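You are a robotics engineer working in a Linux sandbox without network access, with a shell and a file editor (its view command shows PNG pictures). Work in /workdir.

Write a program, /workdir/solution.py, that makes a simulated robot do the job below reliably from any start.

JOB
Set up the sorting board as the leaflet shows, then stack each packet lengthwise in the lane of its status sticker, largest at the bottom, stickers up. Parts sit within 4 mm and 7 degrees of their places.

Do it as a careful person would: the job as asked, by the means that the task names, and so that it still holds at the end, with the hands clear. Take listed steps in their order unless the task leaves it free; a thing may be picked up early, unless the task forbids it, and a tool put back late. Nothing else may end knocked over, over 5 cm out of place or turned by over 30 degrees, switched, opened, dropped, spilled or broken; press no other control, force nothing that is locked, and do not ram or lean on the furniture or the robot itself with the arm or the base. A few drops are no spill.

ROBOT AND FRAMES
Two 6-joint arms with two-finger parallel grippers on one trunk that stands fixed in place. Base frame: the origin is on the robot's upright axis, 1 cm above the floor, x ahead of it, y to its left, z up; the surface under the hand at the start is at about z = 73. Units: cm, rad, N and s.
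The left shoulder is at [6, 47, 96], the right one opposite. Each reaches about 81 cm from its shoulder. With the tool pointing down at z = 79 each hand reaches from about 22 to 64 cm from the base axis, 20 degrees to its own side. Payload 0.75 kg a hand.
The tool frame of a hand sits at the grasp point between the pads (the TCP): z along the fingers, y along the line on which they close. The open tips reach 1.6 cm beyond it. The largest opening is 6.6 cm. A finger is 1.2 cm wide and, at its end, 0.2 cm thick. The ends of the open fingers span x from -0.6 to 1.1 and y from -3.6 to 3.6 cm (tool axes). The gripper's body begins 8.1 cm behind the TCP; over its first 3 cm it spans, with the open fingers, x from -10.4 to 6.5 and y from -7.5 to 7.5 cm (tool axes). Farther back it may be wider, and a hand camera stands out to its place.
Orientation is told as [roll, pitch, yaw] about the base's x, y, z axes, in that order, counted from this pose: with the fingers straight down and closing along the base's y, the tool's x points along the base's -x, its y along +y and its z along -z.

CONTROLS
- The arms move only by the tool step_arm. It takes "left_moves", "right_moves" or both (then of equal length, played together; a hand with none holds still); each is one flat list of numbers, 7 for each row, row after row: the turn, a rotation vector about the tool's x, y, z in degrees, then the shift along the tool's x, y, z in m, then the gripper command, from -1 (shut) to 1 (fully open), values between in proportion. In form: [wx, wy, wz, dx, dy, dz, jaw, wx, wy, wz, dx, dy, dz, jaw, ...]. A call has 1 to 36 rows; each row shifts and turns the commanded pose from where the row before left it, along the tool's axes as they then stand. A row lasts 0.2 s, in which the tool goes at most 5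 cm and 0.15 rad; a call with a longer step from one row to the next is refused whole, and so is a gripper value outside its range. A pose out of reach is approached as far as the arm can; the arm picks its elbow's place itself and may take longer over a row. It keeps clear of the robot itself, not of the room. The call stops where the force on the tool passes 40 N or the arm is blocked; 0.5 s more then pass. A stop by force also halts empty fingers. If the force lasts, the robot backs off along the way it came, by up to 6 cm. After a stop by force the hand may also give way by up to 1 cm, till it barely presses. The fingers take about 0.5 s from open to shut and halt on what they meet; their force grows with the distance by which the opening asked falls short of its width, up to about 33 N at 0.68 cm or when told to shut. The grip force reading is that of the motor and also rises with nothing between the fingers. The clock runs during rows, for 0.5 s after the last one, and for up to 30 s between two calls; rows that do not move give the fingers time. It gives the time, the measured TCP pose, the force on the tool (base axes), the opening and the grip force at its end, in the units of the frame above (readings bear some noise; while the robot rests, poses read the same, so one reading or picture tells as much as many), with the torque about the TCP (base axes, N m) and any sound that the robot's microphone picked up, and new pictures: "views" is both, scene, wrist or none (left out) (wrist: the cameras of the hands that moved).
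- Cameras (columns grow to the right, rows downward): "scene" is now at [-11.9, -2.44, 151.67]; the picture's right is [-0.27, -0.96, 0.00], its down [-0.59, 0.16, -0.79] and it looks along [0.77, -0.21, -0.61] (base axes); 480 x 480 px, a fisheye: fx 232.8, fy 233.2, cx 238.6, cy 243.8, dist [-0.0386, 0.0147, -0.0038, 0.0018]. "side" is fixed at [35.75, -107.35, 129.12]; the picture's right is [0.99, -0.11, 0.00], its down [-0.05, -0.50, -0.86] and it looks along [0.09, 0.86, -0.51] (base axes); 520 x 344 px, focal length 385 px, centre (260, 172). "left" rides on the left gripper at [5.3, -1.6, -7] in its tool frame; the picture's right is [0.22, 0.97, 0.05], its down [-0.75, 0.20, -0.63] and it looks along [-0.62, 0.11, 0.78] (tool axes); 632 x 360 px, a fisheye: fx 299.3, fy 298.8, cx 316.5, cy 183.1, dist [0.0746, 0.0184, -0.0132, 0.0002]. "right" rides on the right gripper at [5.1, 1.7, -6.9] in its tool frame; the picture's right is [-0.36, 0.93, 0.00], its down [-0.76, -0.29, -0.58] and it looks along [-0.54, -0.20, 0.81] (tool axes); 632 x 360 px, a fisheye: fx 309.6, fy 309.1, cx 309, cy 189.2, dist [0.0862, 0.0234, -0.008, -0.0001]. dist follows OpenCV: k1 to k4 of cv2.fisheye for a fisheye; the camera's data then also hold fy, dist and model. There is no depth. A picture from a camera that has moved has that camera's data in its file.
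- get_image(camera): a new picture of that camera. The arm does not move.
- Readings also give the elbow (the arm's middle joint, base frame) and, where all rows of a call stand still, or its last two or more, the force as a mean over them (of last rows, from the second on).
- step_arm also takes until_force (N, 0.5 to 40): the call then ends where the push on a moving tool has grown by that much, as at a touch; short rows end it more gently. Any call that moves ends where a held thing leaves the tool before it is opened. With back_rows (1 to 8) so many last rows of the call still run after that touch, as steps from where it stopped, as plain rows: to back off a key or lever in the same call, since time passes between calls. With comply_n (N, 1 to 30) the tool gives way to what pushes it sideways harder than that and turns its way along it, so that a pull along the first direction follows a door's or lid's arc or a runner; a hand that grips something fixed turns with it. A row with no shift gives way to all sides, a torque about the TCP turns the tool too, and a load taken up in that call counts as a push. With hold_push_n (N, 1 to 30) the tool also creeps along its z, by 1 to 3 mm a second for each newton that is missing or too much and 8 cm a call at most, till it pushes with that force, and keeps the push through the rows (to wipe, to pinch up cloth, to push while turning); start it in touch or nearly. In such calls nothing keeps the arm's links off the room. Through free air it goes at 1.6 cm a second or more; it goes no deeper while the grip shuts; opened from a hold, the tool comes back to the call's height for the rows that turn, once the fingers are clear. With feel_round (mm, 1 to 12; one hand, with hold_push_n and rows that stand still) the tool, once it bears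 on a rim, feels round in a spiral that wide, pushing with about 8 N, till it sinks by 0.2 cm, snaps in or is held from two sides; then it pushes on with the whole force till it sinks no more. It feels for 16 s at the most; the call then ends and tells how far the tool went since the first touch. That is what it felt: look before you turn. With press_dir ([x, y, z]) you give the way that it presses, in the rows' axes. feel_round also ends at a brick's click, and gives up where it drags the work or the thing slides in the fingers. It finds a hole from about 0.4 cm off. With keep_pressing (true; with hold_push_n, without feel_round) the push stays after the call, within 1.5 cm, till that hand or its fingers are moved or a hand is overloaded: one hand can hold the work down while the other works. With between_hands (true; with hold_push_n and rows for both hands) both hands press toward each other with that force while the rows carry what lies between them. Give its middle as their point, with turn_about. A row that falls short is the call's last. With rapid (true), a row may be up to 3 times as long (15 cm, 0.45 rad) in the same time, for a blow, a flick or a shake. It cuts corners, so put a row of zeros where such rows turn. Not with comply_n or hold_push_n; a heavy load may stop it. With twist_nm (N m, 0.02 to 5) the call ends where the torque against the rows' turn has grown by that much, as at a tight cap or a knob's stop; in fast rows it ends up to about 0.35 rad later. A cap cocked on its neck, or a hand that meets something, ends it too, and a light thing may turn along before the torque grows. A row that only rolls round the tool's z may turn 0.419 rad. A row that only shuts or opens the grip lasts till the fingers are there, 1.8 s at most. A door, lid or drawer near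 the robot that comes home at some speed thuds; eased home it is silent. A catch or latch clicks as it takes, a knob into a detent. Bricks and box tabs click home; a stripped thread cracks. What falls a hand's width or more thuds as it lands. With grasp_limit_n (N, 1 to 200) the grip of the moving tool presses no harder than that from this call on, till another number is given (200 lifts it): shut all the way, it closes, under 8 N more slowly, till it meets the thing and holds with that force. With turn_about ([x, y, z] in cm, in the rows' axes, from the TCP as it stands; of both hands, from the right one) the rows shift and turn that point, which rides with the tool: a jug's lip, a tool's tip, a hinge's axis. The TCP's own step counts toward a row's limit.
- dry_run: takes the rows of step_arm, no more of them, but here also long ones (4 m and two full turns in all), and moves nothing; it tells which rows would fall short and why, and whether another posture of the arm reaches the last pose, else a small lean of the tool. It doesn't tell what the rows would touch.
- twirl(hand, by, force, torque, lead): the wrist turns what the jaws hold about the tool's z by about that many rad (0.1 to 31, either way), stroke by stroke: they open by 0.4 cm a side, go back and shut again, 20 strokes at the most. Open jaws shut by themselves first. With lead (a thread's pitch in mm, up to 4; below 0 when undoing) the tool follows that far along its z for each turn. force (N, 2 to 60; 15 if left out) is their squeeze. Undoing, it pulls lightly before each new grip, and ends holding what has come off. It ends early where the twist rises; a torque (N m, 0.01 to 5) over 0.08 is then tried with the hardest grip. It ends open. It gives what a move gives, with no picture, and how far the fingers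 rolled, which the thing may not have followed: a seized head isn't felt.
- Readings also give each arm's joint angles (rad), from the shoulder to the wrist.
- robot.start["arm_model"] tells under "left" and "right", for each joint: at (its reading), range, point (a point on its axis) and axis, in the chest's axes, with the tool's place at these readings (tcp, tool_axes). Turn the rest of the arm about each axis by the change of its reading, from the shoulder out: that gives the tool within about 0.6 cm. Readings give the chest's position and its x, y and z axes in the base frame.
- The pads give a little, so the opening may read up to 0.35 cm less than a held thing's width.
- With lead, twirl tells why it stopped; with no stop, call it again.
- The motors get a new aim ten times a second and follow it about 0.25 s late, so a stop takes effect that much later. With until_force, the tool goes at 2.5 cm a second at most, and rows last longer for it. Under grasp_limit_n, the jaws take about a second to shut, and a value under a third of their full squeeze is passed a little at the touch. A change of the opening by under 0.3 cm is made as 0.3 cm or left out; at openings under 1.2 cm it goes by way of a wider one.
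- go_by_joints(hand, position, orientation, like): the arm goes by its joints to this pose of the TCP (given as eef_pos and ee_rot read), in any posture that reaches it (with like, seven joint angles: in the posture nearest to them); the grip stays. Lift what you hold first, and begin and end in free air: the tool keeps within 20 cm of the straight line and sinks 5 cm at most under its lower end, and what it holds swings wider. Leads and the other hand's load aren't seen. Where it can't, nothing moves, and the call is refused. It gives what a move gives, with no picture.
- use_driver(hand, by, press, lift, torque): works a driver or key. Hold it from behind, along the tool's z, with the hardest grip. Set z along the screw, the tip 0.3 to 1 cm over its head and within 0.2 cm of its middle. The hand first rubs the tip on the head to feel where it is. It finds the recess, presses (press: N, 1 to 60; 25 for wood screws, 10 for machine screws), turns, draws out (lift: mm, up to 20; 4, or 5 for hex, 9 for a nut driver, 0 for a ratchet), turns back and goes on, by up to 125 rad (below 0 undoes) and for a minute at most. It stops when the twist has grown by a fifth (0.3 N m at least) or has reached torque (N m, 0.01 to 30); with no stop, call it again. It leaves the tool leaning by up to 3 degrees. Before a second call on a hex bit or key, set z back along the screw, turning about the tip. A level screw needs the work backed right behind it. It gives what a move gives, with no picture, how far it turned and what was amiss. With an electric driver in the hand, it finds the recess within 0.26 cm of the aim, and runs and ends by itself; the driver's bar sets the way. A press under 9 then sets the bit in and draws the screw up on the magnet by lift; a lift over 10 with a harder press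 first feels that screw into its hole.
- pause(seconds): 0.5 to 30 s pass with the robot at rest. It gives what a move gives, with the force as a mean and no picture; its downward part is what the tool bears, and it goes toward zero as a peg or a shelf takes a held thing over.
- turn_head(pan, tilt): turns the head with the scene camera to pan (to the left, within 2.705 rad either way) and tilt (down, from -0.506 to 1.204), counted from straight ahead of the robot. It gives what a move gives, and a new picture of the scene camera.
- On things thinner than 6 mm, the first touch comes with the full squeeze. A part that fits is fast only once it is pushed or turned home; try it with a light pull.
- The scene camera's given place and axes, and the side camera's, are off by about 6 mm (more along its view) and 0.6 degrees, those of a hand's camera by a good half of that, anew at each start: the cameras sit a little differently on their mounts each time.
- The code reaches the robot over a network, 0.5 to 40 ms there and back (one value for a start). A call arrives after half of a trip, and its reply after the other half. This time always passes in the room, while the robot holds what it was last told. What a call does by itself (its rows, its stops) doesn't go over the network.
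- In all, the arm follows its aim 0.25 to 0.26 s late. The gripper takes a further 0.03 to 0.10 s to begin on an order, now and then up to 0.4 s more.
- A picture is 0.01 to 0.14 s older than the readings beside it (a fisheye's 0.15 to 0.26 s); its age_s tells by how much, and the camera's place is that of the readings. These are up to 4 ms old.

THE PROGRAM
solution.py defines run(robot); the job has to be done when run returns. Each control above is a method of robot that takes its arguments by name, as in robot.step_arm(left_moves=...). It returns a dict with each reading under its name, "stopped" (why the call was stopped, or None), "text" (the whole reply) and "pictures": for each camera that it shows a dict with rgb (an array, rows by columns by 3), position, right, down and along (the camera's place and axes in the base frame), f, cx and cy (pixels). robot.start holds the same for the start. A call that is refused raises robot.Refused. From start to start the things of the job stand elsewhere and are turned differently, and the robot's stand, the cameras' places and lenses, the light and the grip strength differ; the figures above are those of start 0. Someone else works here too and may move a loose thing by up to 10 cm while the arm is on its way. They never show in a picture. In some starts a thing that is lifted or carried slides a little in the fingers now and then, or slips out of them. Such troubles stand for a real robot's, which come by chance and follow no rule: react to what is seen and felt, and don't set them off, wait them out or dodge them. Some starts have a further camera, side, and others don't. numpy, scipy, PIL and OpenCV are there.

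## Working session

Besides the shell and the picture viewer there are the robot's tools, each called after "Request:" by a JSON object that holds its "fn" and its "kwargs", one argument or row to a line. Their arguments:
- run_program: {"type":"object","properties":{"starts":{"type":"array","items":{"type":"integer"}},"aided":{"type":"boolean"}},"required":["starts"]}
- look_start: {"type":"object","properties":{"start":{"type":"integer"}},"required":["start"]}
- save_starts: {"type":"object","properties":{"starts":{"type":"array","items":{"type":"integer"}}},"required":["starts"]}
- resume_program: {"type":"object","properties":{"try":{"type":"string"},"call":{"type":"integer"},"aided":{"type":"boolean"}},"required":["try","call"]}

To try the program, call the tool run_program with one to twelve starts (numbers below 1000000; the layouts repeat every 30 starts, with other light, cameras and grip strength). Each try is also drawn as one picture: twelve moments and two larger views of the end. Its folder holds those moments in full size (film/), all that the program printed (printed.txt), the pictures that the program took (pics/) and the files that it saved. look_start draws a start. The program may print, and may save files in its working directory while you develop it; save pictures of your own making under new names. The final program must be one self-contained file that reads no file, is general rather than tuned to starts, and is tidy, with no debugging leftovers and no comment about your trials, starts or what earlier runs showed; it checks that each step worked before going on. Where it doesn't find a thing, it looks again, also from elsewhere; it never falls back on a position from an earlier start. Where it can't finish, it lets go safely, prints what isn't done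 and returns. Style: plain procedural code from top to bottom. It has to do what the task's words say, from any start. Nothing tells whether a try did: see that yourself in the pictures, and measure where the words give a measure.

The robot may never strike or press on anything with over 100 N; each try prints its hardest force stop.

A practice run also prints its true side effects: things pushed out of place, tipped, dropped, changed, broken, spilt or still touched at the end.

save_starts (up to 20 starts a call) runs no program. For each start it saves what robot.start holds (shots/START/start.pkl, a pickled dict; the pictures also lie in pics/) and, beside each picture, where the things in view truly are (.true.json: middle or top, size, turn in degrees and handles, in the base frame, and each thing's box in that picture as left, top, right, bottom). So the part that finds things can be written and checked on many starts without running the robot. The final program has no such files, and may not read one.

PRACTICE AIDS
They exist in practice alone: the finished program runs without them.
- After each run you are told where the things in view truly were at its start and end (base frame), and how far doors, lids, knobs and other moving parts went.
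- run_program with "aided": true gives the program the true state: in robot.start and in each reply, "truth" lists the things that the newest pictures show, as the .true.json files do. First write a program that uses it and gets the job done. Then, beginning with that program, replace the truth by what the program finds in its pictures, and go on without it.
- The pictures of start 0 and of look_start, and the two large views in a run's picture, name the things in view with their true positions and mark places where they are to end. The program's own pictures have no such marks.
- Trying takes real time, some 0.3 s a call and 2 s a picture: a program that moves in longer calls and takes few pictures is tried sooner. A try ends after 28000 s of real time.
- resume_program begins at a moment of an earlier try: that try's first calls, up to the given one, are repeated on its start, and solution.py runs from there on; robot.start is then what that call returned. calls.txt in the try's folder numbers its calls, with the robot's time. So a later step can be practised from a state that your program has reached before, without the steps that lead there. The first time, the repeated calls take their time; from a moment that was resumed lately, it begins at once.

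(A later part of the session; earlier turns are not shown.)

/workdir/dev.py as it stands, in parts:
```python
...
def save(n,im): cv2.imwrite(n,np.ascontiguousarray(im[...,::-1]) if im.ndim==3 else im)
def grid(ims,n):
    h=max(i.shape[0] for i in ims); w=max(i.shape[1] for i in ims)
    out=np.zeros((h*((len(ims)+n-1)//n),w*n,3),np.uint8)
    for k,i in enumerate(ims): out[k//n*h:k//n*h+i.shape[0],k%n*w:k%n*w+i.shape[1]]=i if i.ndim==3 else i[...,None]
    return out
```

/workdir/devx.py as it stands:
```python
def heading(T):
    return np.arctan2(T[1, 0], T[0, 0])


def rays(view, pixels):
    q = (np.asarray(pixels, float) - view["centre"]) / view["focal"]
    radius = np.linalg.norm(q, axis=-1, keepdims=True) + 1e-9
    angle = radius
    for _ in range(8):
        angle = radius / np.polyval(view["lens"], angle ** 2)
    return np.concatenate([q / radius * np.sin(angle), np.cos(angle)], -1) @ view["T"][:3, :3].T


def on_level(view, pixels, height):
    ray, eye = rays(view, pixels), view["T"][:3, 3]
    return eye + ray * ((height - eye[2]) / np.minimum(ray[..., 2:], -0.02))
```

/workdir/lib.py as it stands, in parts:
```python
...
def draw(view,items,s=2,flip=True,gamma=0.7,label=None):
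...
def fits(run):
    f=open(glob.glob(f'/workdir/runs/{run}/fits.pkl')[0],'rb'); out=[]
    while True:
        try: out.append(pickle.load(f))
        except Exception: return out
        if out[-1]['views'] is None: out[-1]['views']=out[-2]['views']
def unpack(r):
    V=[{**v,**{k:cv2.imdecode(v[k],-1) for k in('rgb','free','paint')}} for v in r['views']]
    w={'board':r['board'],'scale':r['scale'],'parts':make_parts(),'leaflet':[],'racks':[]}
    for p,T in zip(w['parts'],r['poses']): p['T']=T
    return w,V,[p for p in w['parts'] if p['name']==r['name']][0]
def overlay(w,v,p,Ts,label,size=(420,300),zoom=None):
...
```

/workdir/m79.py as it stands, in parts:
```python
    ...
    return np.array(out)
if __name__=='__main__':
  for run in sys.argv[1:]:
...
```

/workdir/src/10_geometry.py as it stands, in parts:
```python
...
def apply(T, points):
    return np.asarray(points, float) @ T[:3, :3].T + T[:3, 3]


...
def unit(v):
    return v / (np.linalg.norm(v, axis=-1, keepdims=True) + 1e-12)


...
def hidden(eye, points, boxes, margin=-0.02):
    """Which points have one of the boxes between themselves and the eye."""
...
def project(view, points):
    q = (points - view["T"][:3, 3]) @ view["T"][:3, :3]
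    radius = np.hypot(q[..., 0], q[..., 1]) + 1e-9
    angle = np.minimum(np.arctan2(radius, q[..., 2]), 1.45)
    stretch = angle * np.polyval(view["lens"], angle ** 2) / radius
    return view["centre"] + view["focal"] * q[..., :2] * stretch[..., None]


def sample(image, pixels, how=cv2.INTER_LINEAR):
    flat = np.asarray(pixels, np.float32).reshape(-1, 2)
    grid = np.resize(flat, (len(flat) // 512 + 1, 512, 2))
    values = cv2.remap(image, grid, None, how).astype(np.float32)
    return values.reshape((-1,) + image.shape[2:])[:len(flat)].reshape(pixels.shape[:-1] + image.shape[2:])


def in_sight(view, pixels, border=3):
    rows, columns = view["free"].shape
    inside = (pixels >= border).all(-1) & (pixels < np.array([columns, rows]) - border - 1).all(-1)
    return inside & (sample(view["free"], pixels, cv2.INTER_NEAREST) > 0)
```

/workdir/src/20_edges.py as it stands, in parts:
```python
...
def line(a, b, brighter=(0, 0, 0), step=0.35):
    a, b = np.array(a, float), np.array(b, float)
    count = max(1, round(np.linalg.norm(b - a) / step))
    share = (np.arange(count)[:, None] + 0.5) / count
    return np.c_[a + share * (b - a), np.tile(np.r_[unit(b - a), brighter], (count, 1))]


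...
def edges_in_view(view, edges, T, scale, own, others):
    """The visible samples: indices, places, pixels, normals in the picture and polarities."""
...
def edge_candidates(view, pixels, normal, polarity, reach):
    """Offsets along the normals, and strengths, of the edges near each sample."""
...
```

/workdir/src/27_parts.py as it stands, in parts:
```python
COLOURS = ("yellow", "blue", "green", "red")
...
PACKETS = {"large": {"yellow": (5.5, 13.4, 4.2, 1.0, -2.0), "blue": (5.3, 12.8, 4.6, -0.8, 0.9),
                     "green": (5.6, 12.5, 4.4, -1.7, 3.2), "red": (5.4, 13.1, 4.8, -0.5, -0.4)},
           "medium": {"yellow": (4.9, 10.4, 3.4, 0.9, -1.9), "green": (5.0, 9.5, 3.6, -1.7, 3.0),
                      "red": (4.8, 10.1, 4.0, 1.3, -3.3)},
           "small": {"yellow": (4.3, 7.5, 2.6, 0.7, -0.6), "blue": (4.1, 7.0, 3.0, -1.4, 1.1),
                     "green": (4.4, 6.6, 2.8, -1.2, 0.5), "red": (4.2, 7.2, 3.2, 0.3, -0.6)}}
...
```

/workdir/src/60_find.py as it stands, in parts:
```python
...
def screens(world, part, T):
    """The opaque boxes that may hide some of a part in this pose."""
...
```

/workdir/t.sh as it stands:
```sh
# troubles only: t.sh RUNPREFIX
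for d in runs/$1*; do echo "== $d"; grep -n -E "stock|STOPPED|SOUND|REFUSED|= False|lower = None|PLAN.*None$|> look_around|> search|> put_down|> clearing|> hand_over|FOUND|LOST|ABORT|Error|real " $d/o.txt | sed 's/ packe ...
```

```bash
cd /workdir; cat runs/024_start53/printed.txt | head -3 | cut -c1-200; cat >> truth.txt <<'E'
024_start53 55.4 -5.3 54.8 -15.2 56.0 4.7 54.0 -25.2 46.4 10.4 45.7 0.4 45.1 -9.5 44.6 -19.6 54.9 -10.2 54.3 -20.2 55.7 -0.1 56.2 9.7 56.4 9.8 54.2 -20.1 55.1 -10.1 55.6 -0.2
024_start54 48.1 -8.3 45.6 -36.6 47.2 -17.7 46.3 -27.1 39.4 -2.7 38.4 -12.1 37.6 -21.6 36.6 -31.0 46.9 -22.4 46.0 -31.8 47.8 -13.0 48.7 -3.6 48.8 -3.6 46.0 -31.9 46.7 -22.5 47.7 -13.0
024_start55 55.4 -7.1 56.3 -17.1 54.9 2.9 56.9 -27.0 44.6 7.2 45.3 -2.8 46.0 -12.7 46.7 -22.7 55.9 -12.2 56.4 -22.0 55.0 -2.2 54.4 7.8 54.6 7.8 56.5 -22.2 55.8 -11.9 54.9 -2.1
024_start56 53.8 -9.5 53.5 -40.3 53.7 -19.8 53.5 -30.1 43.7 -4.3 43.6 -14.6 43.5 -24.8 43.5 -35.1 53.9 -24.9 53.7 -35.2 53.8 -14.6 53.8 -4.4 53.6 -4.4 53.5 -35.2 53.7 -24.9 53.8 -14.7
024_start57 50.6 -16.4 49.5 -36.2 50.1 -26.3 49.0 -46.1 41.1 -11.0 40.5 -20.8 40.1 -30.7 39.4 -40.6 49.8 -31.3 49.1 -41.2 50.4 -21.4 51.0 -11.6 50.7 -11.6 49.2 -41.1 49.8 -31.2 50.5 -21.3
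024_start76 55.1 12.1 56.8 -8.5 55.9 1.8 54.1 22.3 43.6 26.6 44.4 16.5 45.3 6.1 46.0 -4.2 55.3 6.8 56.1 -3.4 54.7 17.1 53.7 27.5 53.8 27.5 56.1 -3.4 55.5 7.1 54.7 17.2
E
python3 m76.py 024; sh t.sh 024; python3 m87.py 024; python3 m83.py 024
```

```text
024_start53 k 1.001 -1.0,0.2 -0.8,0.1 0.6,1.4 -0.5,-0.6 1.4,0.5 -1.8,1.1 0.9,1.3 -0.3,0.3 div [ 0.6  0.9  1.1 -0.6] max 2.1
024_start54 k 0.947 0.5,0.4 0.5,0.7 0.5,0.2 0.5,-0.1 1.5,-0.0 0.6,-0.3 -1.4,-0.8 -0.5,0.1 div [-1.  -1.  -1.   1.1] max 1.6
024_start55 k 0.999 0.5,-1.4 -1.3,0.5 -1.6,-0.9 -0.6,-0.7 1.4,-0.8 -0.4,-1.6 -0.3,1.7 -2.5,0.2 div [ 1.  -1.   1.1  0.2] max 2.5
024_start56 k 1.027 2.4,0.2 1.2,-0.1 0.5,0.5 -0.3,-0.2 -2.3,-0.2 -0.8,-0.1 0.4,0.2 0.5,-0.5 div [ 0.1 -0.1 -1.2 -0.4] max 2.4
024_start57 k 0.990 0.4,-0.5 -1.1,-0.8 1.0,-0.3 1.6,-1.0 -1.4,-1.2 -0.2,0.3 0.4,0.5 1.9,0.8 div [0.2 0.7 0.1 0.6] max 2.1
024_start76 k 1.032 -1.1,-1.1 -1.3,-0.2 1.1,-1.2 -0.5,0.1 0.5,0.1 -1.3,-0.2 1.1,1.7 1.2,-0.2 div [-0.7  1.1  0.9  1.6] max 2.1
true, own, diff: mean [-0.01 -0.03  0.5  -0.18  0.51 -0.15] sd [1.12 0.75 1.15 1.05 0.59 0.8 ]
== runs/024_start53
1 #100 stock True k 1.003 [55.7 -4.83 74.38] -3.1 
1024:END 1456.2 #660 real 1640 cpu 108 MB 379
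ly:1/2.4 lb:1/1.3 lg:2/1.2 lr:1/2.2 my:1/3.2 mg:2/2.0 mr:1/2.2 sy:2/1.7 sb:2/1.4 sg:2/1.6 sr:1/2.4 ys:1/0.6 bs:1/0.5 gs:1/1.1 rs:1/0.6 d1:1/1.5 d2:1/1.8 d3:1/1.9 d4:1/1.0 
== runs/024_start54
1 #100 stock True k 0.947 [ 46.89 -18.1 75.55] -5.7 
178 #216 confirm red sign = False seat mm [182.4 448.7 -3.5] deg 0.4
180 #217 take = False 
181 #217 > look_around [58.8 11.5 78. ]
195 #231 confirm red sign = False seat mm [181.7 449.5 -2.5] deg 1.2
197 #232 take = False 
198 #232 > look_around [58.7 11.6 78. ]
738 #541 STOPPED row 11 (right hand): the held thing left the tool
739 #541 glide right 1.20 True = False calls 1 mm [0.7 1.1 2.3] deg 0.3 F [-1. -0. 0.]
745 #543 > search medium red
746 #543 > look_around [30.1 1.4 84.4]
758 #565 FOUND medium red [29.98 1.71 74.84] up [-0. -0. 1.]
886 #630 STOPPED row 11 (right hand): the held thing left the tool
887 #630 glide right 1.20 True = False calls 1 mm [-0. -0.6 0.8] deg 0.4 F [ 4. -0. 1.]
893 #632 > search small red
894 #632 > look_around [ 45. -43.3 83.6]
925 #643 FOUND small red [ 44.41 -43.2 74.73] up [-0. 0. 1.]
1210:END 1746.3 #781 real 1894 cpu 133 MB 482
ly:2/1.5 lb:1/1.2 lg:2/1.0 lr:2/1.6 my:1/2.7 mg:1/1.6 mr:3/2.3 sy:2/0.4 sb:2/1.1 sg:1/1.4 sr:2/1.0 ys:1/1.1 bs:1/0.8 gs:1/1.4 rs:4/1.0 d1:1/0.9 d2:1/2.2 d3:1/1.1 d4:1/1.6 
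== runs/024_start55
1 #102 stock True k 0.999 [55.49 -6.71 75.54] 4.4 
101 #167 STOPPED row 10 (right hand): the held thing left the tool
102 #167 glide right 1.20 True = False calls 1 mm [-0.6 -1.2 -9.7] deg 0.2 F [ 0. -1. 0.]
108 #169 > search divider 2
109 #169 > look_around [ 33.8 -21.5 84.3]
132 #181 FOUND divider 2 [ 33.81 -20.59 74.72] up [0.01 0. 1. ]
659 #494 STOPPED row 11 (right hand): the held thing left the tool
660 #494 glide right 1.20 True = False calls 1 mm [ 1.3 -0.9 3.6] deg 0.3 F [-2. -0. -0.]
666 #496 > search large blue
667 #496 > look_around [ 44.2 -38. 85.9]
685 #507 FOUND large blue [ 43.12 -37.48 74.83] up [-0. -0. 1.]
890 #613 STOPPED row 11 (right hand): the held thing left the tool
891 #613 glide right 1.20 True = False calls 1 mm [1.2 0.4 2.2] deg 0.3 F [4. 6. 1.]
897 #615 > search medium green
898 #615 > look_around [33.6 4.2 83.9]
923 #641 FOUND medium green [33.74 4.7 74.89] up [-0. -0. 1.]
930 #643 confirm medium green = False seat mm [-207.9 180.6 -50.5] deg 69.8
932 #644 take = False 
933 #644 > look_around [33.7 4.7 76.7]
939 #668 confirm medium green = False seat mm [-207.9 180.6 -50.5] deg 69.8
941 #668 confirm medium green 0.33 = False seat mm [-207.9 180.6 -50.5] deg 69.8
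943 #668 confirm medium green = False seat mm [-207.9 180.6 -50.5] deg 69.8
945 #668 confirm medium green 0.33 = False seat mm [-207.9 180.6 -50.5] deg 69.8
966 #668 FOUND medium green [32.43 -4.78 74.91] up [-0. -0. 1.]
1398:END 1963.6 #891 real 2126 cpu 164 MB 654
ly:1/0.6 lb:2/1.0 lg:2/1.9 lr:1/0.9 my:1/2.2 mg:4/2.2 mr:3/1.9 sy:3/0.9 sb:1/2.0 sg:1/0.7 sr:3/1.3 ys:1/0.6 bs:1/0.7 gs:1/1.0 rs:2/1.0 d1:1/1.6 d2:2/1.7 d3:2/1.7 d4:1/0.9 
== runs/024_start56
1 #104 stock True k 1.028 [ 53.93 -19.56 74.46] -0.1 
560 #458 confirm large green = False seat mm [-200.2 216.7 -9.5] deg 89.7
562 #459 take = False 
563 #459 > look_around [34. -3. 75.8]
569 #480 confirm large green = False seat mm [-200.2 216.7 -9.5] deg 89.7
571 #480 confirm large green 0.33 = False seat mm [-200.2 216.7 -9.5] deg 89.7
573 #480 confirm large green = False seat mm [-200.2 216.7 -9.5] deg 89.7
575 #480 confirm large green 0.33 = False seat mm [-200.2 216.7 -9.5] deg 89.7
586 #480 FOUND large green [37.23 2.53 73.7 ] up [-0. -0. 1.]
1138:END 1688.8 #747 real 1842 cpu 119 MB 626
ly:1/1.7 lb:1/1.4 lg:3/2.5 lr:1/1.9 my:1/2.2 mg:2/1.8 mr:1/1.0 sy:2/1.0 sb:2/0.4 sg:1/0.5 sr:1/1.1 ys:1/0.2 bs:1/0.7 gs:2/1.3 rs:2/1.1 d1:1/3.0 d2:1/2.7 d3:1/1.4 d4:2/2.9 
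== runs/024_start57
1 #98 stock True k 0.988 [ 49.82 -26.65 74.39] -3.5 
440 #376 confirm large green = False seat mm [-152.9 499. -7.9] deg 19.9
442 #377 take = False 
443 #377 > look_around [37.3 19.2 75.8]
445 #387 confirm large green = False seat mm [-152.9 499. -7.9] deg 19.9
447 #387 confirm large green 0.33 = False seat mm [-152.9 499. -7.9] deg 19.9
455 #387 confirm large green = False seat mm [-152.9 499. -7.9] deg 19.9
457 #387 confirm large green 0.33 = False seat mm [-152.9 499. -7.9] deg 19.9
471 #387 FOUND large green [31.96 15.12 73.68] up [-0. -0. 1.]
986:END 1410.5 #622 real 1607 cpu 116 MB 619
ly:2/1.8 lb:1/1.6 lg:2/1.0 lr:1/1.4 my:1/2.8 mg:1/1.7 mr:1/1.4 sy:1/0.6 sb:2/2.7 sg:1/0.7 sr:1/2.0 ys:1/0.5 bs:1/0.5 gs:1/0.5 rs:2/1.0 d1:1/0.7 d2:1/1.4 d3:1/0.8 d4:1/1.1 
== runs/024_start76
1 #100 stock True k 1.033 [54.65 11.7 74.96] 4.4 
78 #136 STOPPED row 11 (left hand): the held thing left the tool
79 #136 glide left 1.20 True = False calls 1 mm [-0.3 -0.3 -0.7] deg 0.3 F [-2. 0. -0.]
85 #138 > search divider 3
86 #138 > look_around [31.3 26. 84.4]
113 #149 FOUND divider 3 [31.49 24.86 74.01] up [-0. 0. 1.]
553 #418 STOPPED row 9 (left hand): the held thing left the tool
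554 #418 glide left 1.20 True = False calls 1 mm [ -0.4 -0.2 -11.1] deg 0.1 F [-1. 2. -1.]
560 #420 > search large yellow
561 #420 > look_around [36.1 -7.5 83.6]
585 #441 FOUND large yellow [36.88 -8.76 74.16] up [-0. -0. 1.]
885 #590 lower = None 
887 #591 deliver = False 
889 #591 > hand_over right move(r[l73 tip[-0.1 -4.6 2.4] r0 c0.0] -> l[l30 tip[0. 2.9 1.7] r0 c1.0] at [33.1 -3.4 94.8] 
1152 #724 STOPPED row 11 (right hand): the held thing left the tool
1153 #724 glide right 1.20 True = False calls 1 mm [ 0.8 0.1 -0.7] deg 0.1 F [8. 5. 2.]
1159 #726 > search small red
1160 #726 > look_around [ 56.3 -18.2 83.1]
1182 #737 FOUND small red [ 56.78 -18.46 74. ] up [0. 0. 1.]
1290 #795 glide left 0.70 True = False calls 1 mm [-1.2 -1.6 4.5] deg 1.2 F [-3. 1. 10.]
1291 #795 lower = None 
1293 #796 deliver = False 
1376:END 1874.0 #835 real 2051 cpu 180 MB 640
ly:3/0.5 lb:1/1.8 lg:2/1.4 lr:2/0.6 my:1/2.4 mg:1/2.1 mr:2/0.9 sy:1/1.7 sb:1/1.3 sg:2/2.2 sr:3/2.1 ys:1/1.0 bs:2/0.2 gs:1/1.9 rs:1/1.3 d1:1/1.0 d2:1/2.0 d3:2/2.5 d4:1/0.6 
divider 26 [ 0.64 -0.12  0.01  0.3 ] [1.07 0.41 0.9  0.14] r [9 7 6 1 1 2 0 0] deg [0.4 0.4 0.5 0.5 0.6 0.6]
sign 24 [0.01 0.34 0.2  0.29] [0.42 0.59 0.74 0.22] r [17  5  1  1  0  0  0  0] deg [0.3 0.3 0.4 0.4 0.9 1. ]
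packet 71 [ 0.05 -0.01 -0.19  0.45] [1.23 0.73 0.54 0.34] r [28 22 11  4  1  3  1  1] deg [1.1 1.2 1.2 1.3 1.5 1.6]
end large 24 [ 0.44 -0.19  0.53  0.52  0.25 -0.02  0.48  0.17] [0.9  0.66 0.75 0.25 0.47 0.53 0.8  0.29] [1.57 1.81 1.84 1.86 2.09] [0.8 0.8 0.8 1.3]
end medium 18 [ 0.58 -0.26  0.18  0.81  0.43 -0.47  0.66  0.48] [1.3  1.44 0.51 0.43 0.69 0.96 0.56 0.38] [2.2  2.36 2.67 2.76 3.16] [1.3 1.3 1.4 1.7]
end small 24 [ 0.2  -0.23  0.38  0.65  0.12 -0.21  0.62  0.07] [1.11 0.75 0.42 0.43 0.56 0.48 0.57 0.24] [1.95 2.11 2.2  2.31 2.66] [1.2 1.2 1.2 2.2]
end sign 24 [ 0.14  0.   -0.03  0.37  0.13 -0.34 -0.23  0.08] [0.49 0.61 0.51 0.19 0.48 0.88 0.64 0.24] [0.99 1.02 1.13 1.29 1.7 ] [0.6 0.6 0.7 0.8]
end divider 24 [ 0.16 -0.23  0.1   0.36 -0.32 -0.15  0.16  0.07] [1.41 0.44 0.83 0.16 1.1  0.39 0.95 0.19] [2.08 2.39 2.4  2.41 2.48] [0.5 0.6 0.7 0.7]
71 err mean [ 0.05 -0.01 -0.19] sd [1.23 0.73 0.54] settle sd [0.59 0.51 0.79] calls [34 23  8  4  1  1]
lean 7: [-0.47 -0.21]+-[0.32 0.51]; 37: [ 0.12 -0.08]+-[1.33 0.53]; 19: [0.22 0.11]+-[0.7  0.71]; 4: [ 0.05 -0.18]+-[0.92 0.38]; 4: [-0.32  0.55]+-[1.36 0.33]
roll 68: [ 0.08 -0.01]+-[1.14 0.58]
size 25: [ 0.05 -0.14]+-[0.74 0.58]; 19: [0.21 0.07]+-[0.9  0.56]; 27: [-0.04  0.04]+-[1.49 0.6 ]
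z 13: [-0.03 -0.05]+-[1.19 0.47]; 24: [ 0.18 -0.14]+-[0.8  0.72]; 31: [0.01 0.09]+-[1.32 0.53]; 3: [-0.13  0.03]+-[0.6  0.12]
hand 53: [ 0.04 -0.02]+-[1.19 0.55]; 18: [0.1  0.01]+-[0.88 0.71]
offset 9: [0.39 0.06]+-[0.65 0.78]; 18: [-0.05 -0.07]+-[1.01 0.64]; 43: [ 0.05 -0.01]+-[1.24 0.53]
calls 34: [ 0.06 -0.04]+-[0.87 0.49]; 23: [ 0.06 -0.  ]+-[1.54 0.7 ]; 8: [0.26 0.35]+-[0.77 0.6 ]; 6: [-0.23 -0.43]+-[0.78 0.3 ]
```

```bash
cd /workdir && grep -h "END medium yellow" runs/02[124]*/o.txt | cut -c25- | tr '\n' ';'; echo; sed -n 173,215p runs/024_start54/o.txt | cut -c8-150 | grep -v "^$" | grep -v -E "packet|divider"; sed -n 866,915p runs/024_start76/o.txt | cut -c8-170 | sed 's/  */ /g'
```

```text
 2 seat mm [ 0.9  0.6 -0.3] deg 0.4; 1 seat mm [-0.5  0.7  0.9] deg 2.3; 1 seat mm [ 0.1 -0.9  1.2] deg 1.4; 1 seat mm [-1.3  1.  -0.4] deg 0.8; 1 seat mm [ 1.4 -1.1  0.5] deg 0.7; 1 seat mm [ 0.1 -0.6  0.2] deg 0.2; 1 seat mm [ 0.6 -1.4  0.2] deg 1.7; 1 seat mm [ 0.4 -2.5  0.8] deg 0.5; 1 seat mm [ 1.6  0.2 -0.1] deg 1.1; 1 seat mm [ 0.  -1.9  0.6] deg 0.2; 1 seat mm [0.2 0.2 0.6] deg 1.3; 1 seat mm [-0.4  0.2  1.3] deg 0.6; 1 seat mm [ 2.9 -1.2 -0.6] deg 0.4; 1 seat mm [2.6 0.6 0. ] deg 0.5; 1 seat mm [ 1.9 -1.1  0.3] deg 0.5; 1 seat mm [-1.7  1.1  0.9] deg 1.3; 1 seat mm [-1.5 -2.3  0.5] deg 0.4; 1 seat mm [ 1.5 -1.8 -0.4] deg 1.3;
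#212   carry = None 
#212 PLAN red sign move(l[l-45 tip[ 0.  -1.   4.5] r0 c1.4] -> l[l-45 tip[ 0.  -1.   4.5] r0 c1.4] at [39.  -3.  75.6] yaw -6 last False c4.4)
#212 > take red sign l[l-45 tip[ 0.  -1.   4.5] r0 c1.4]
#216    fit48 red sign v1 sup 0.00 paint 0.00 n 0 mm [0. 0. 0.] deg [0. 0. 0.]
#216   confirm red sign = False seat mm [182.4 448.7  -3.5] deg 0.4
#217   glide left 1.20 True = True calls 1 mm [-0.6  0.6 -1.1] deg 0.1 F [ 1.  0. -4.]
#217   take = False 
#217 > look_around [58.8 11.5 78. ]
#229    fit49 yellow sign v6 sup 0.72 paint 0.94 n 560 mm [0.3 0.6 0.7] deg [-0.  -1.   0.1]
#229   confirm yellow sign = True seat mm [181.7 262.   -2.4] deg 1.2
#229    fit50 red sign v6 sup 0.75 paint 0.99 n 619 mm [-0.3  0.7  0.9] deg [-0.3 -0.9  0.3]
#229   confirm red sign = True seat mm [181.7 449.5  -2.5] deg 1.2
#229   look_around = None 
#229 PLAN red sign move(l[l-38 tip[ 0. -2.  4.] r0 c1.3] -> l[l-38 tip[ 0. -2.  4.] r0 c1.3] at [39.  -3.  75.6] yaw -6 last False c4.5)
#229 > take red sign l[l-38 tip[ 0. -2.  4.] r0 c1.3]
#231    fit53 red sign v1 sup 0.69 paint 0.66 n 19 mm [ 0.  -1.6  0.1] deg [ 0.   0.  -0.1]
#231   confirm red sign = False seat mm [181.7 449.5  -2.5] deg 1.2
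#232   glide left 1.20 True = True calls 1 mm [ 0.4 -0.3 -0.3] deg 0.1 F [-0. -0. -5.]
#232   take = False 
#232 > look_around [58.7 11.6 78. ]
#242    fit54 yellow sign v5 sup 0.68 paint 0.92 n 526 mm [-0.3  0.3 -0.2] deg [0.2 0.1 0.2]
#242   confirm yellow sign = True seat mm [181.4 262.3  -2.6] deg 1.1
#242    fit55 red sign v5 sup 0.74 paint 0.98 n 563 mm [-0.2  0.1 -0.1] deg [ 0.1 -0.1  0.4]
#242   confirm red sign = True seat mm [181.4 449.4  -2.6] deg 1.3
#242   look_around = None 
#242 PLAN red sign move(l[l-38 tip[0.  1.  4.5] r0 c1.5] -> l[l-38 tip[0.  1.  4.5] r0 c1.5] at [39.  -3.  75.6] yaw -6 last False c4.6)
#242 > take red sign l[l-38 tip[0.  1.  4.5] r0 c1.5]
#244    fit58 red sign v1 sup 0.58 paint 0.84 n 45 mm [ 0.1 -1.8  0. ] deg [ 0.   0.2 -0.9]
#244   confirm red sign = True seat mm [181.8 447.7  -2.6] deg 1.2
#245   glide left 0.70 True = True calls 1 mm [ 0.5 -0.3  0.9] deg 0.5 F [-9.  4.  2.]
#245   settle left [0.2 0.2 0.3] = True calls 0 mm [ 0.5 -0.3  0.9] deg 0.5 F [-9.  4.  2.]
#246    fit59 red sign v1 sup 0.61 paint 0.87 n 80 mm [-0.3  0.1  0.1] deg [-0.  -0.1 -0.2]
#588 fit286 medium green packet v1 sup 0.55 paint 0.63 n 224 mm [ 0.4 -1.4 0.1] deg [-0.7 0.1 -0.7]
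#588 fit287 medium green packet v1 sup 0.55 paint 0.63 n 224 mm [ 0.4 -1.4 0.1] deg [-0.7 0.1 -0.7]
#588 take = True 
#588 > carry right move(r[l45 tip[ 0. -3.9 2.2] r0 c0.8] -> r[l45 tip[ 0. -3.9 2.2] r4 c2.8] at [55. 6.5 79.5] yaw -86 last True c3.7)
#588 > deliver right move(r[l45 tip[ 0. -3.9 2.2] r0 c0.8] -> r[l45 tip[ 0. -3.9 2.2] r4 c2.8] at [55. 6.5 79.5] yaw -86 last True c3.7) 0
#589 > lower right move(r[l45 tip[ 0. -3.9 2.2] r0 c0.8] -> r[l45 tip[ 0. -3.9 2.2] r4 c2.8] at [55. 6.5 79.5] yaw -86 last True c3.7) None False
#590 fit288 medium green packet v1 sup 0.57 paint 0.42 n 222 mm [-0.1 0. -0. ] deg [ 0.1 -0. 0.2]
#590 fit289 medium green packet v1 sup 0.56 paint 0.42 n 222 mm [-0.1 0. -0. ] deg [ 0.1 -0.1 0.2]
#590 fit290 medium green packet v1 sup 0.57 paint 0.42 n 222 mm [-0.1 0. -0. ] deg [ 0.1 -0. 0.2]
#590 fit291 medium green packet v1 sup 0.22 paint 0.55 n 155 mm [ 16.7 4.2 -28.2] deg [-1. 6.4 0.2]
#590 fit292 medium green packet v1 sup 0.41 paint 0.02 n 123 mm [ 4.9 -1.3 20.9] deg [ -0.2 -10.3 -1.6]
#590 fit293 medium green packet v1 sup 0.20 paint 0.67 n 236 mm [ -3.1 2.6 -30.1] deg [1.6 4.7 1.9]
#590 fit294 medium green packet v1 sup 0.38 paint 0.45 n 223 mm [ -6.3 1.5 -26.2] deg [-2.2 29.5 2.2]
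#590 fit295 medium green packet v1 sup 0.57 paint 0.42 n 222 mm [-4.1 0.3 -7.5] deg [-0.6 9.9 1. ]
#590 fit296 medium green packet v1 sup 0.58 paint 0.85 n 70 mm [ 0.6 -1.1 -2.6] deg [-1.4 3. -0.7]
#590 fit297 medium green packet v1 sup 0.70 paint 0.85 n 134 mm [ 8. 0.5 -3.3] deg [ 0.1 -2.1 -0.6]
#590 fit298 medium green packet v1 sup 0.30 paint 0.85 n 129 mm [20.7 0.5 -3. ] deg [ 0.2 -15.4 -2.5]
#590 fit299 medium green packet v1 sup 0.25 paint 0.72 n 84 mm [ 1.5 -0.8 -0.7] deg [-0.7 -2. -0.7]
#590 fit300 medium green packet v1 sup 0.39 paint 0.67 n 81 mm [16.5 1.8 0.4] deg [0.3 4.9 0.7]
#590 lower = None 
#591 glide right 1.20 True = True calls 1 mm [-8.2 2. -4. ] deg 2.1 F [-10. -18. -3.]
#591 deliver = False 
#591 plan_carry right True = move(r[l73 tip[-0.1 -4.6 2.4] r0 c0.0] -> l[l30 tip[0. 2.9 1.7] r0 c1.0] at [33.1 -3.4 94.8] yaw -27 last False c7.1) 
#591 > hand_over right move(r[l73 tip[-0.1 -4.6 2.4] r0 c0.0] -> l[l30 tip[0. 2.9 1.7] r0 c1.0] at [33.1 -3.4 94.8] yaw -27 last False c7.1)
#593 go_to_see left medium green packet = True 
#595 fit301 medium green packet v2 sup 0.32 paint 0.41 n 379 mm [-0.5 -1.9 2.1] deg [-0.3 -0.4 -0.2]
#595 fit302 medium green packet v2 sup 0.33 paint 0.41 n 381 mm [-0.5 -2.1 2.3] deg [-0.3 -0.5 -0.3]
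#595 fit303 medium green packet v2 sup 0.32 paint 0.41 n 380 mm [-0.5 -2.1 2.3] deg [-0.3 -0.5 -0.3]
#595 fit304 medium green packet v2 sup 0.25 paint 0.07 n 201 mm [-3.2 -5.9 8.9] deg [-1.4 -1. -0.6]
#595 fit305 medium green packet v2 sup 0.20 paint 0.51 n 368 mm [ -0.1 -6.2 -36.4] deg [-21.5 11.4 -2.1]
#595 fit306 medium green packet v2 sup 0.37 paint 0.64 n 420 mm [ -6.7 -16. -15.5] deg [-18.3 9.6 -2.1]
#595 fit307 medium green packet v2 sup 0.50 paint 0.74 n 420 mm [-3.8 -6.3 1.1] deg [-1.9 1.1 0.4]
#595 fit308 medium green packet v2 sup 0.46 paint 0.76 n 419 mm [ 1.9 8.5 11.4] deg [16.3 -7.5 2.6]
#595 fit309 medium green packet v2 sup 0.31 paint 0.42 n 380 mm [2. 7.5 3.3] deg [ 9.3 -3.1 2. ]
#595 fit310 medium green packet v2 sup 0.22 paint 0.44 n 368 mm [-0.6 -1.2 7.2] deg [ 7.5 -4.6 0.1]
#595 fit311 medium green packet v2 sup 0.24 paint 0.36 n 344 mm [ 7.3 16. 7.6] deg [-5.5 1.3 -1.4]
#595 fit312 medium green packet v2 sup 0.27 paint 0.40 n 253 mm [ -9.5 -11.8 37.6] deg [-19.4 7.7 -2.5]
#595 fit313 medium green packet v2 sup 0.21 paint 0.27 n 309 mm [ -8.4 -18.1 6.8] deg [-13.2 7.8 -0.7]
#595 hand_over = right 
#596 plan_carry right True = move(r[l45 tip[-0. -4. 2.2] r0 c0.0] -> r[l45 tip[-0. -4. 2.2] r4 c2.0] at [55. 6.5 79.5] yaw -86 last True c2.0) 
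#596 > deliver right move(r[l45 tip[-0. -4. 2.2] r0 c0.0] -> r[l45 tip[-0. -4. 2.2] r4 c2.0] at [55. 6.5 79.5] yaw -86 last True c2.0) 2
#598 go_to_see left medium green packet = True 
#598 > lower right move(r[l45 tip[-0. -4. 2.2] r0 c0.0] -> r[l45 tip[-0. -4. 2.2] r4 c2.0] at [55. 6.5 79.5] yaw -86 last True c2.0) left False
#600 fit314 medium green packet v2 sup 0.48 paint 0.81 n 337 mm [-1.2 -0.6 -0. ] deg [-0.3 0.1 -0.3]
#600 fit315 medium green packet v2 sup 0.48 paint 0.81 n 337 mm [-1.3 -0.6 -0. ] deg [-0.3 0.1 -0.3]
#600 fit316 medium green packet v2 sup 0.48 paint 0.81 n 337 mm [-1.3 -0.6 -0. ] deg [-0.3 0.1 -0.3]
#600 fit317 medium green packet v2 sup 0.24 paint 0.16 n 202 mm [ 7.3 -0.2 15. ] deg [-0.8 -5.7 -1.5]
#600 fit318 medium green packet v2 sup 0.16 paint 0.52 n 335 mm [ 8.2 3.5 -27.7] deg [0.1 3. 0.7]
#600 fit319 medium green packet v2 sup 0.21 paint 0.43 n 381 mm [ 7.8 4. -8.5] deg [3. 0.6 3.3]
#600 fit320 medium green packet v2 sup 0.38 paint 0.84 n 356 mm [ 4.2 2.7 -26.1] deg [-2.8 29. 1.4]
```

```bash
cd /workdir && cat > m88.py <<'E'
from lib import *
F=fits('024_start76'); ims=[]
for n in (286,288,297):
    r=F[n]; w,V,p=unpack(r); v=V[0]
    ims.append(draw(v,[(edges_in_view(v,p['edges'],r['fit']['T'],w['scale'],p['opaque'],[])[2],(255,0,255))],s=1,label=str(n)))
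ims.append(np.array([[255,255,0],[0,0,255],[0,255,0],[255,0,0],[200,200,200],[120,70,20]],np.uint8)[v['paint']][::-1,::-1])
save('v/a.png',grid(ims,2))
E
python3 m88.py
```

```text
(no output)
```

View /workdir/v/a.png

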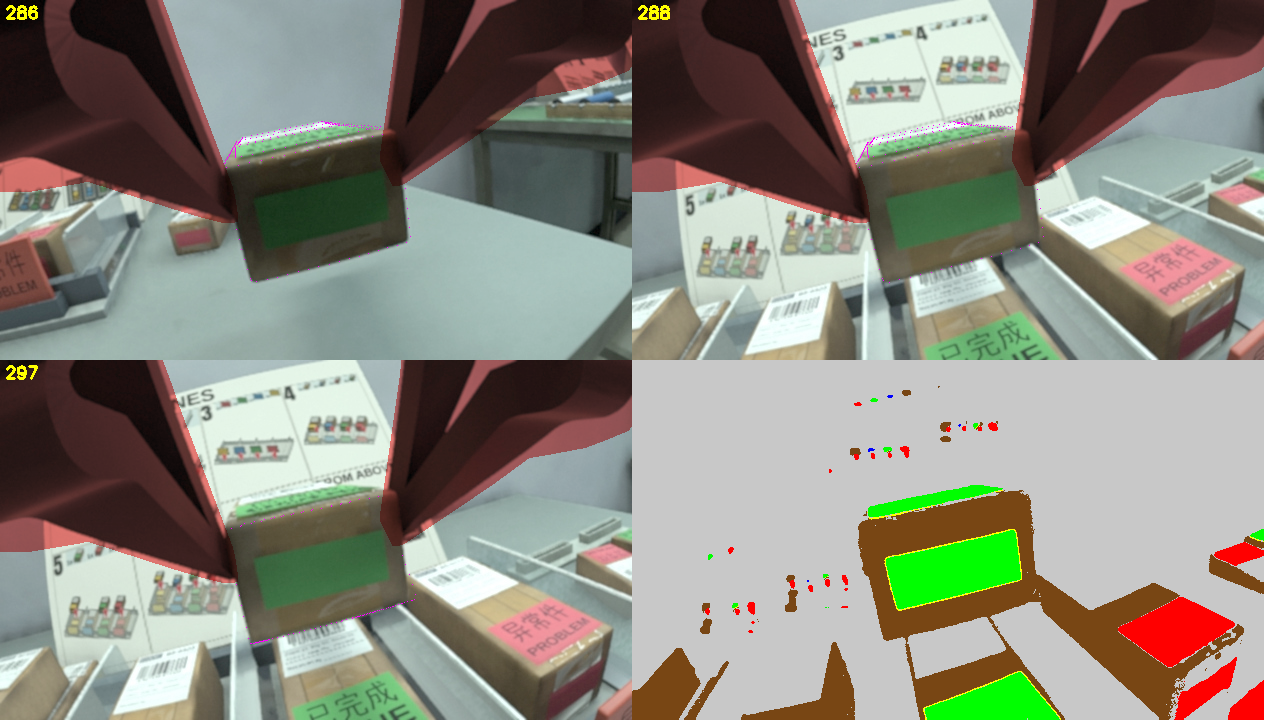

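```bash
cd /workdir && cat > m89.py <<'E'
from lib import *
acc={}
x,z=np.meshgrid(np.arange(-3.2,3.2,.02)+.01,np.arange(5.2,-.4,-.02)-.01)
for d in sorted(glob.glob('runs/02[124]*')):
    F=fits(d[5:]); done=set()
    for r in F:
        if 'packet' not in r['name'] or r['fit']['score']<.42 or r['fit']['count']<140 or (id(r['views']),r['name']) in done: continue
        done.add((id(r['views']),r['name'])); T=r['fit']['T']; g,c,_=r['name'].split(); W,L,H=PACKETS[g][c][:3]; w=None
        for i,v in enumerate(r['views']):
            for e in (1,-1):
                P=apply(T,r['scale']*np.dstack([-e*x,0*x+e*(L/2-.075),z])); ray=v['T'][:3,3]-P[180,160]; f=unit(ray)@T[:3,1]*e; D=np.linalg.norm(ray)
                if f<.4: continue
                if w is None: w,V,p=unpack(r); S=screens(w,p,T)
                px=project(V[i],P); ok=in_sight(V[i],px)&(cv2.resize(np.uint8(hidden(v['T'][:3,3],P[5::10,5::10].reshape(-1,3),S,.15).reshape(28,32)),(320,280))==0)
                wt=ok*(f/D)**2; a=acc.setdefault((r['name'],e),[0,0,0]); a[0]=a[0]+sample(V[i]['rgb'],px)*wt[...,None]; a[1]=a[1]+wt; a[2]+=1
pickle.dump(acc,open('tags.pkl','wb'))
E
python3 m89.py; cat > m90.py <<'E'
from lib import *
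acc=pickle.load(open('tags.pkl','rb')); ims=[]
for k in sorted(acc):
    a=acc[k]; im=a[0]/(a[1][...,None]+1e-12); im=cv2.resize((255*(im/255)**.6).astype(np.uint8),None,fx=.66,fy=.66); cv2.putText(im,'%s %d n%d'%(k[0][:-7],k[1],a[2]),(3,12),0,.42,(255,255,0),1); ims.append(im)
save('v/a.png',grid(ims,6))
E
python3 m90.py
```

```text
(no output)
```

View /workdir/v/a.png

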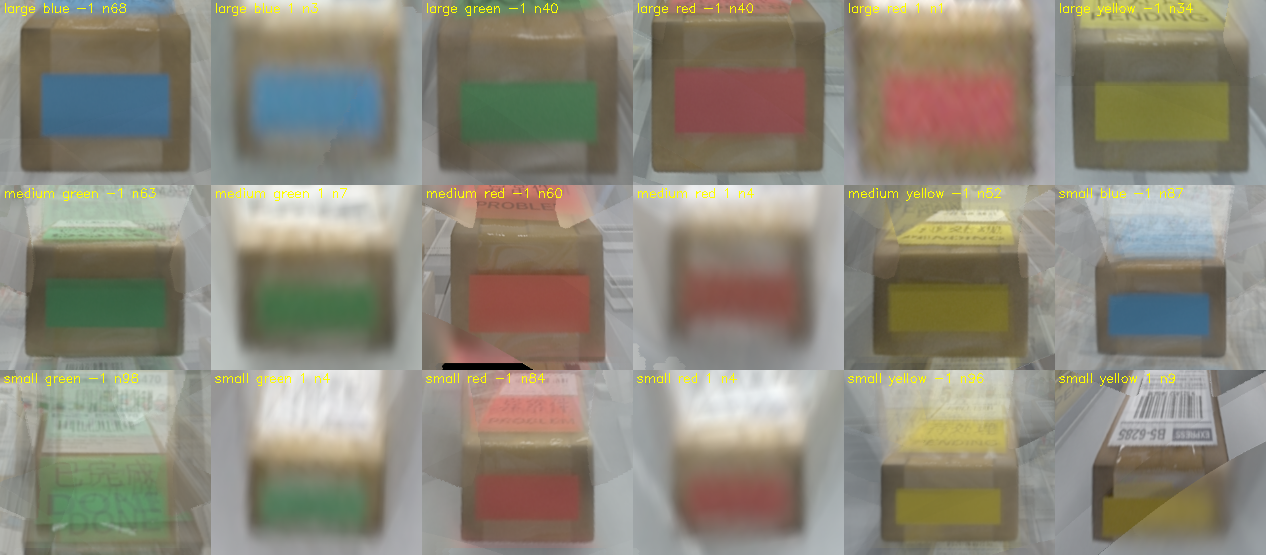

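```bash
cd /workdir && cat > m91.py <<'E'
from lib import *
R=[]
def best_fits(pat,least=.42):
  for d in sorted(glob.glob('runs/'+pat)):
    B={}
    for r in fits(d[5:]):
        k=(id(r['views']),r['name'])
        if 'packet' in r['name'] and k not in B: B[k]=r
    for r in B.values():
        if r['fit']['score']>least and r['fit']['count']>140: yield d,r
if __name__=='__main__':
  for d,r in best_fits('02[24]*'):
        T=r['fit']['T']; g,c,_=r['name'].split(); W,L,H=PACKETS[g][c][:3]; w,V,p=unpack(r); S=screens(w,p,T); k=w['scale']
        for v in V:
            for e in (1,-1):
                y=e*(L/2-.05); ray=v['T'][:3,3]-apply(T,k*np.array([0,y,H/2]))
                if unit(ray)@T[:3,1]*e<.2: continue
                x=.37*W; E=[line((-x+.2,y,.225*H),(x-.2,y,.225*H)),line((-x+.2,y,.645*H),(x-.2,y,.645*H)),line((x,y,.27*H),(x,y,.6*H)),line((-x,y,.27*H),(-x,y,.6*H))]
                for j,ed in enumerate(E):
                    _,P,px,n,pol=edges_in_view(v,ed,T,k,[],S)
                    if len(P)<3: continue
                    off,pw=edge_candidates(v,px,n,pol,4); i=(pw*np.exp(-off**2/18)).argmax(1); o=np.median(off[range(len(i)),i]); q=np.median(pw[range(len(i)),i])
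                    rate=[((project(v,P+.001*k*T[:3,a]*s)-px)*n).sum(1).mean()/.001 for a,s in ((1,e),(2 if j<2 else 0,-1 if j==3 else 1))]
                    R.append([min(j,2),o,q,*rate,W,H,COLOURS.index(c),np.linalg.norm(ray),len(V)])
  np.save('tag.npy',R)
E
python3 m91.py; cat > m92.py <<'E'
import numpy as np
np.set_printoptions(precision=3,suppress=True)
R=np.load('tag.npy'); j,o,q,ry,rs,W,H,c,D,nv=R.T; print(len(R),[np.median(q[c==i]).round(3) for i in range(4)])
for name,m in (('all',D>0),('near',D<18),('far',D>18)):
  for const in (0,1):
    A=np.c_[ry,rs*(j==0)*H,rs*(j==1)*H,rs*(j==2)*W]
    if const: A=np.c_[A,rs*(j==0),rs*(j==1),rs*(j==2)]
    x=np.zeros(A.shape[1])
    for s in (3,2,1,1,.8): wt=m*(q>.02)/(1+((o-A@x)/s)**2); x=np.linalg.lstsq(A*wt[:,None],o*wt,rcond=None)[0]
    print(name,m.sum(),x,'mad',np.median(np.abs(o-A@x)[m]))
E
python3 m92.py
```

```text
3267 [np.float64(0.156), np.float64(0.148), np.float64(0.151), np.float64(0.148)]
all 3267 [ 0.115  0.034  0.026 -0.009] mad 0.9240440986603529
all 3267 [ 0.125  0.1   -0.025 -0.051 -0.235  0.233  0.207] mad 0.8669806509382805
near 369 [ 0.059  0.012  0.01  -0.007] mad 1.0658427219664695
near 369 [ 0.072  0.034  0.034 -0.032 -0.065 -0.079  0.121] mad 0.9126240803381294
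far 2898 [ 0.196  0.09   0.068 -0.001] mad 0.8060259457238073
far 2898 [ 0.181  0.332 -0.368 -0.065 -1.055  1.833  0.309] mad 0.7654518897547266
```

```bash
cd /workdir && cat > m93.py <<'E'
from m91 import *
ims=[]; import random
C=[]
for d,r in best_fits('024_start5[36]'):
    T=r['fit']['T']; g,c,_=r['name'].split(); W,L,H=PACKETS[g][c][:3]; k=r['scale']
    for i,v in enumerate(r['views']):
        ray=v['T'][:3,3]-apply(T,k*np.array([0,-L/2,H/2])); f=-unit(ray)@T[:3,1]
        if f>.3: C.append((r,i,f,np.linalg.norm(ray)))
random.seed(1); random.shuffle(C)
for near in (1,0):
  n=0
  for r,i,f,D in C:
    if (D<18)!=near or n>=8: continue
    T=r['fit']['T']; g,c,_=r['name'].split(); W,L,H=PACKETS[g][c][:3]; w,V,p=unpack(r); y=-L/2; x=.36*W
    P=np.array([(-x,y,.24*H),(x,y,.24*H),(x,y,.655*H),(-x,y,.655*H)]); q={**p,'edges':np.concatenate([line(a,b) for a,b in zip(P,np.roll(P,1,0))]+[p['edges'][p['edges'][:,1]<-L/2+.1]])}
    w['parts']=[o for o in w['parts'] if o is not p]
    if len(edges_in_view(V[i],q['edges'][:25],T,w['scale'],[],screens(w,q,T))[0])<20: continue
    n+=1; ims.append(overlay(w,V[i],q,[T],'%s f%.2f D%.0f'%(r['name'][:-7],f,D),(320,220),None if near else 5))
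save('v/a.png',grid(ims,4))
E
python3 m93.py
```

```text
(no output)
```

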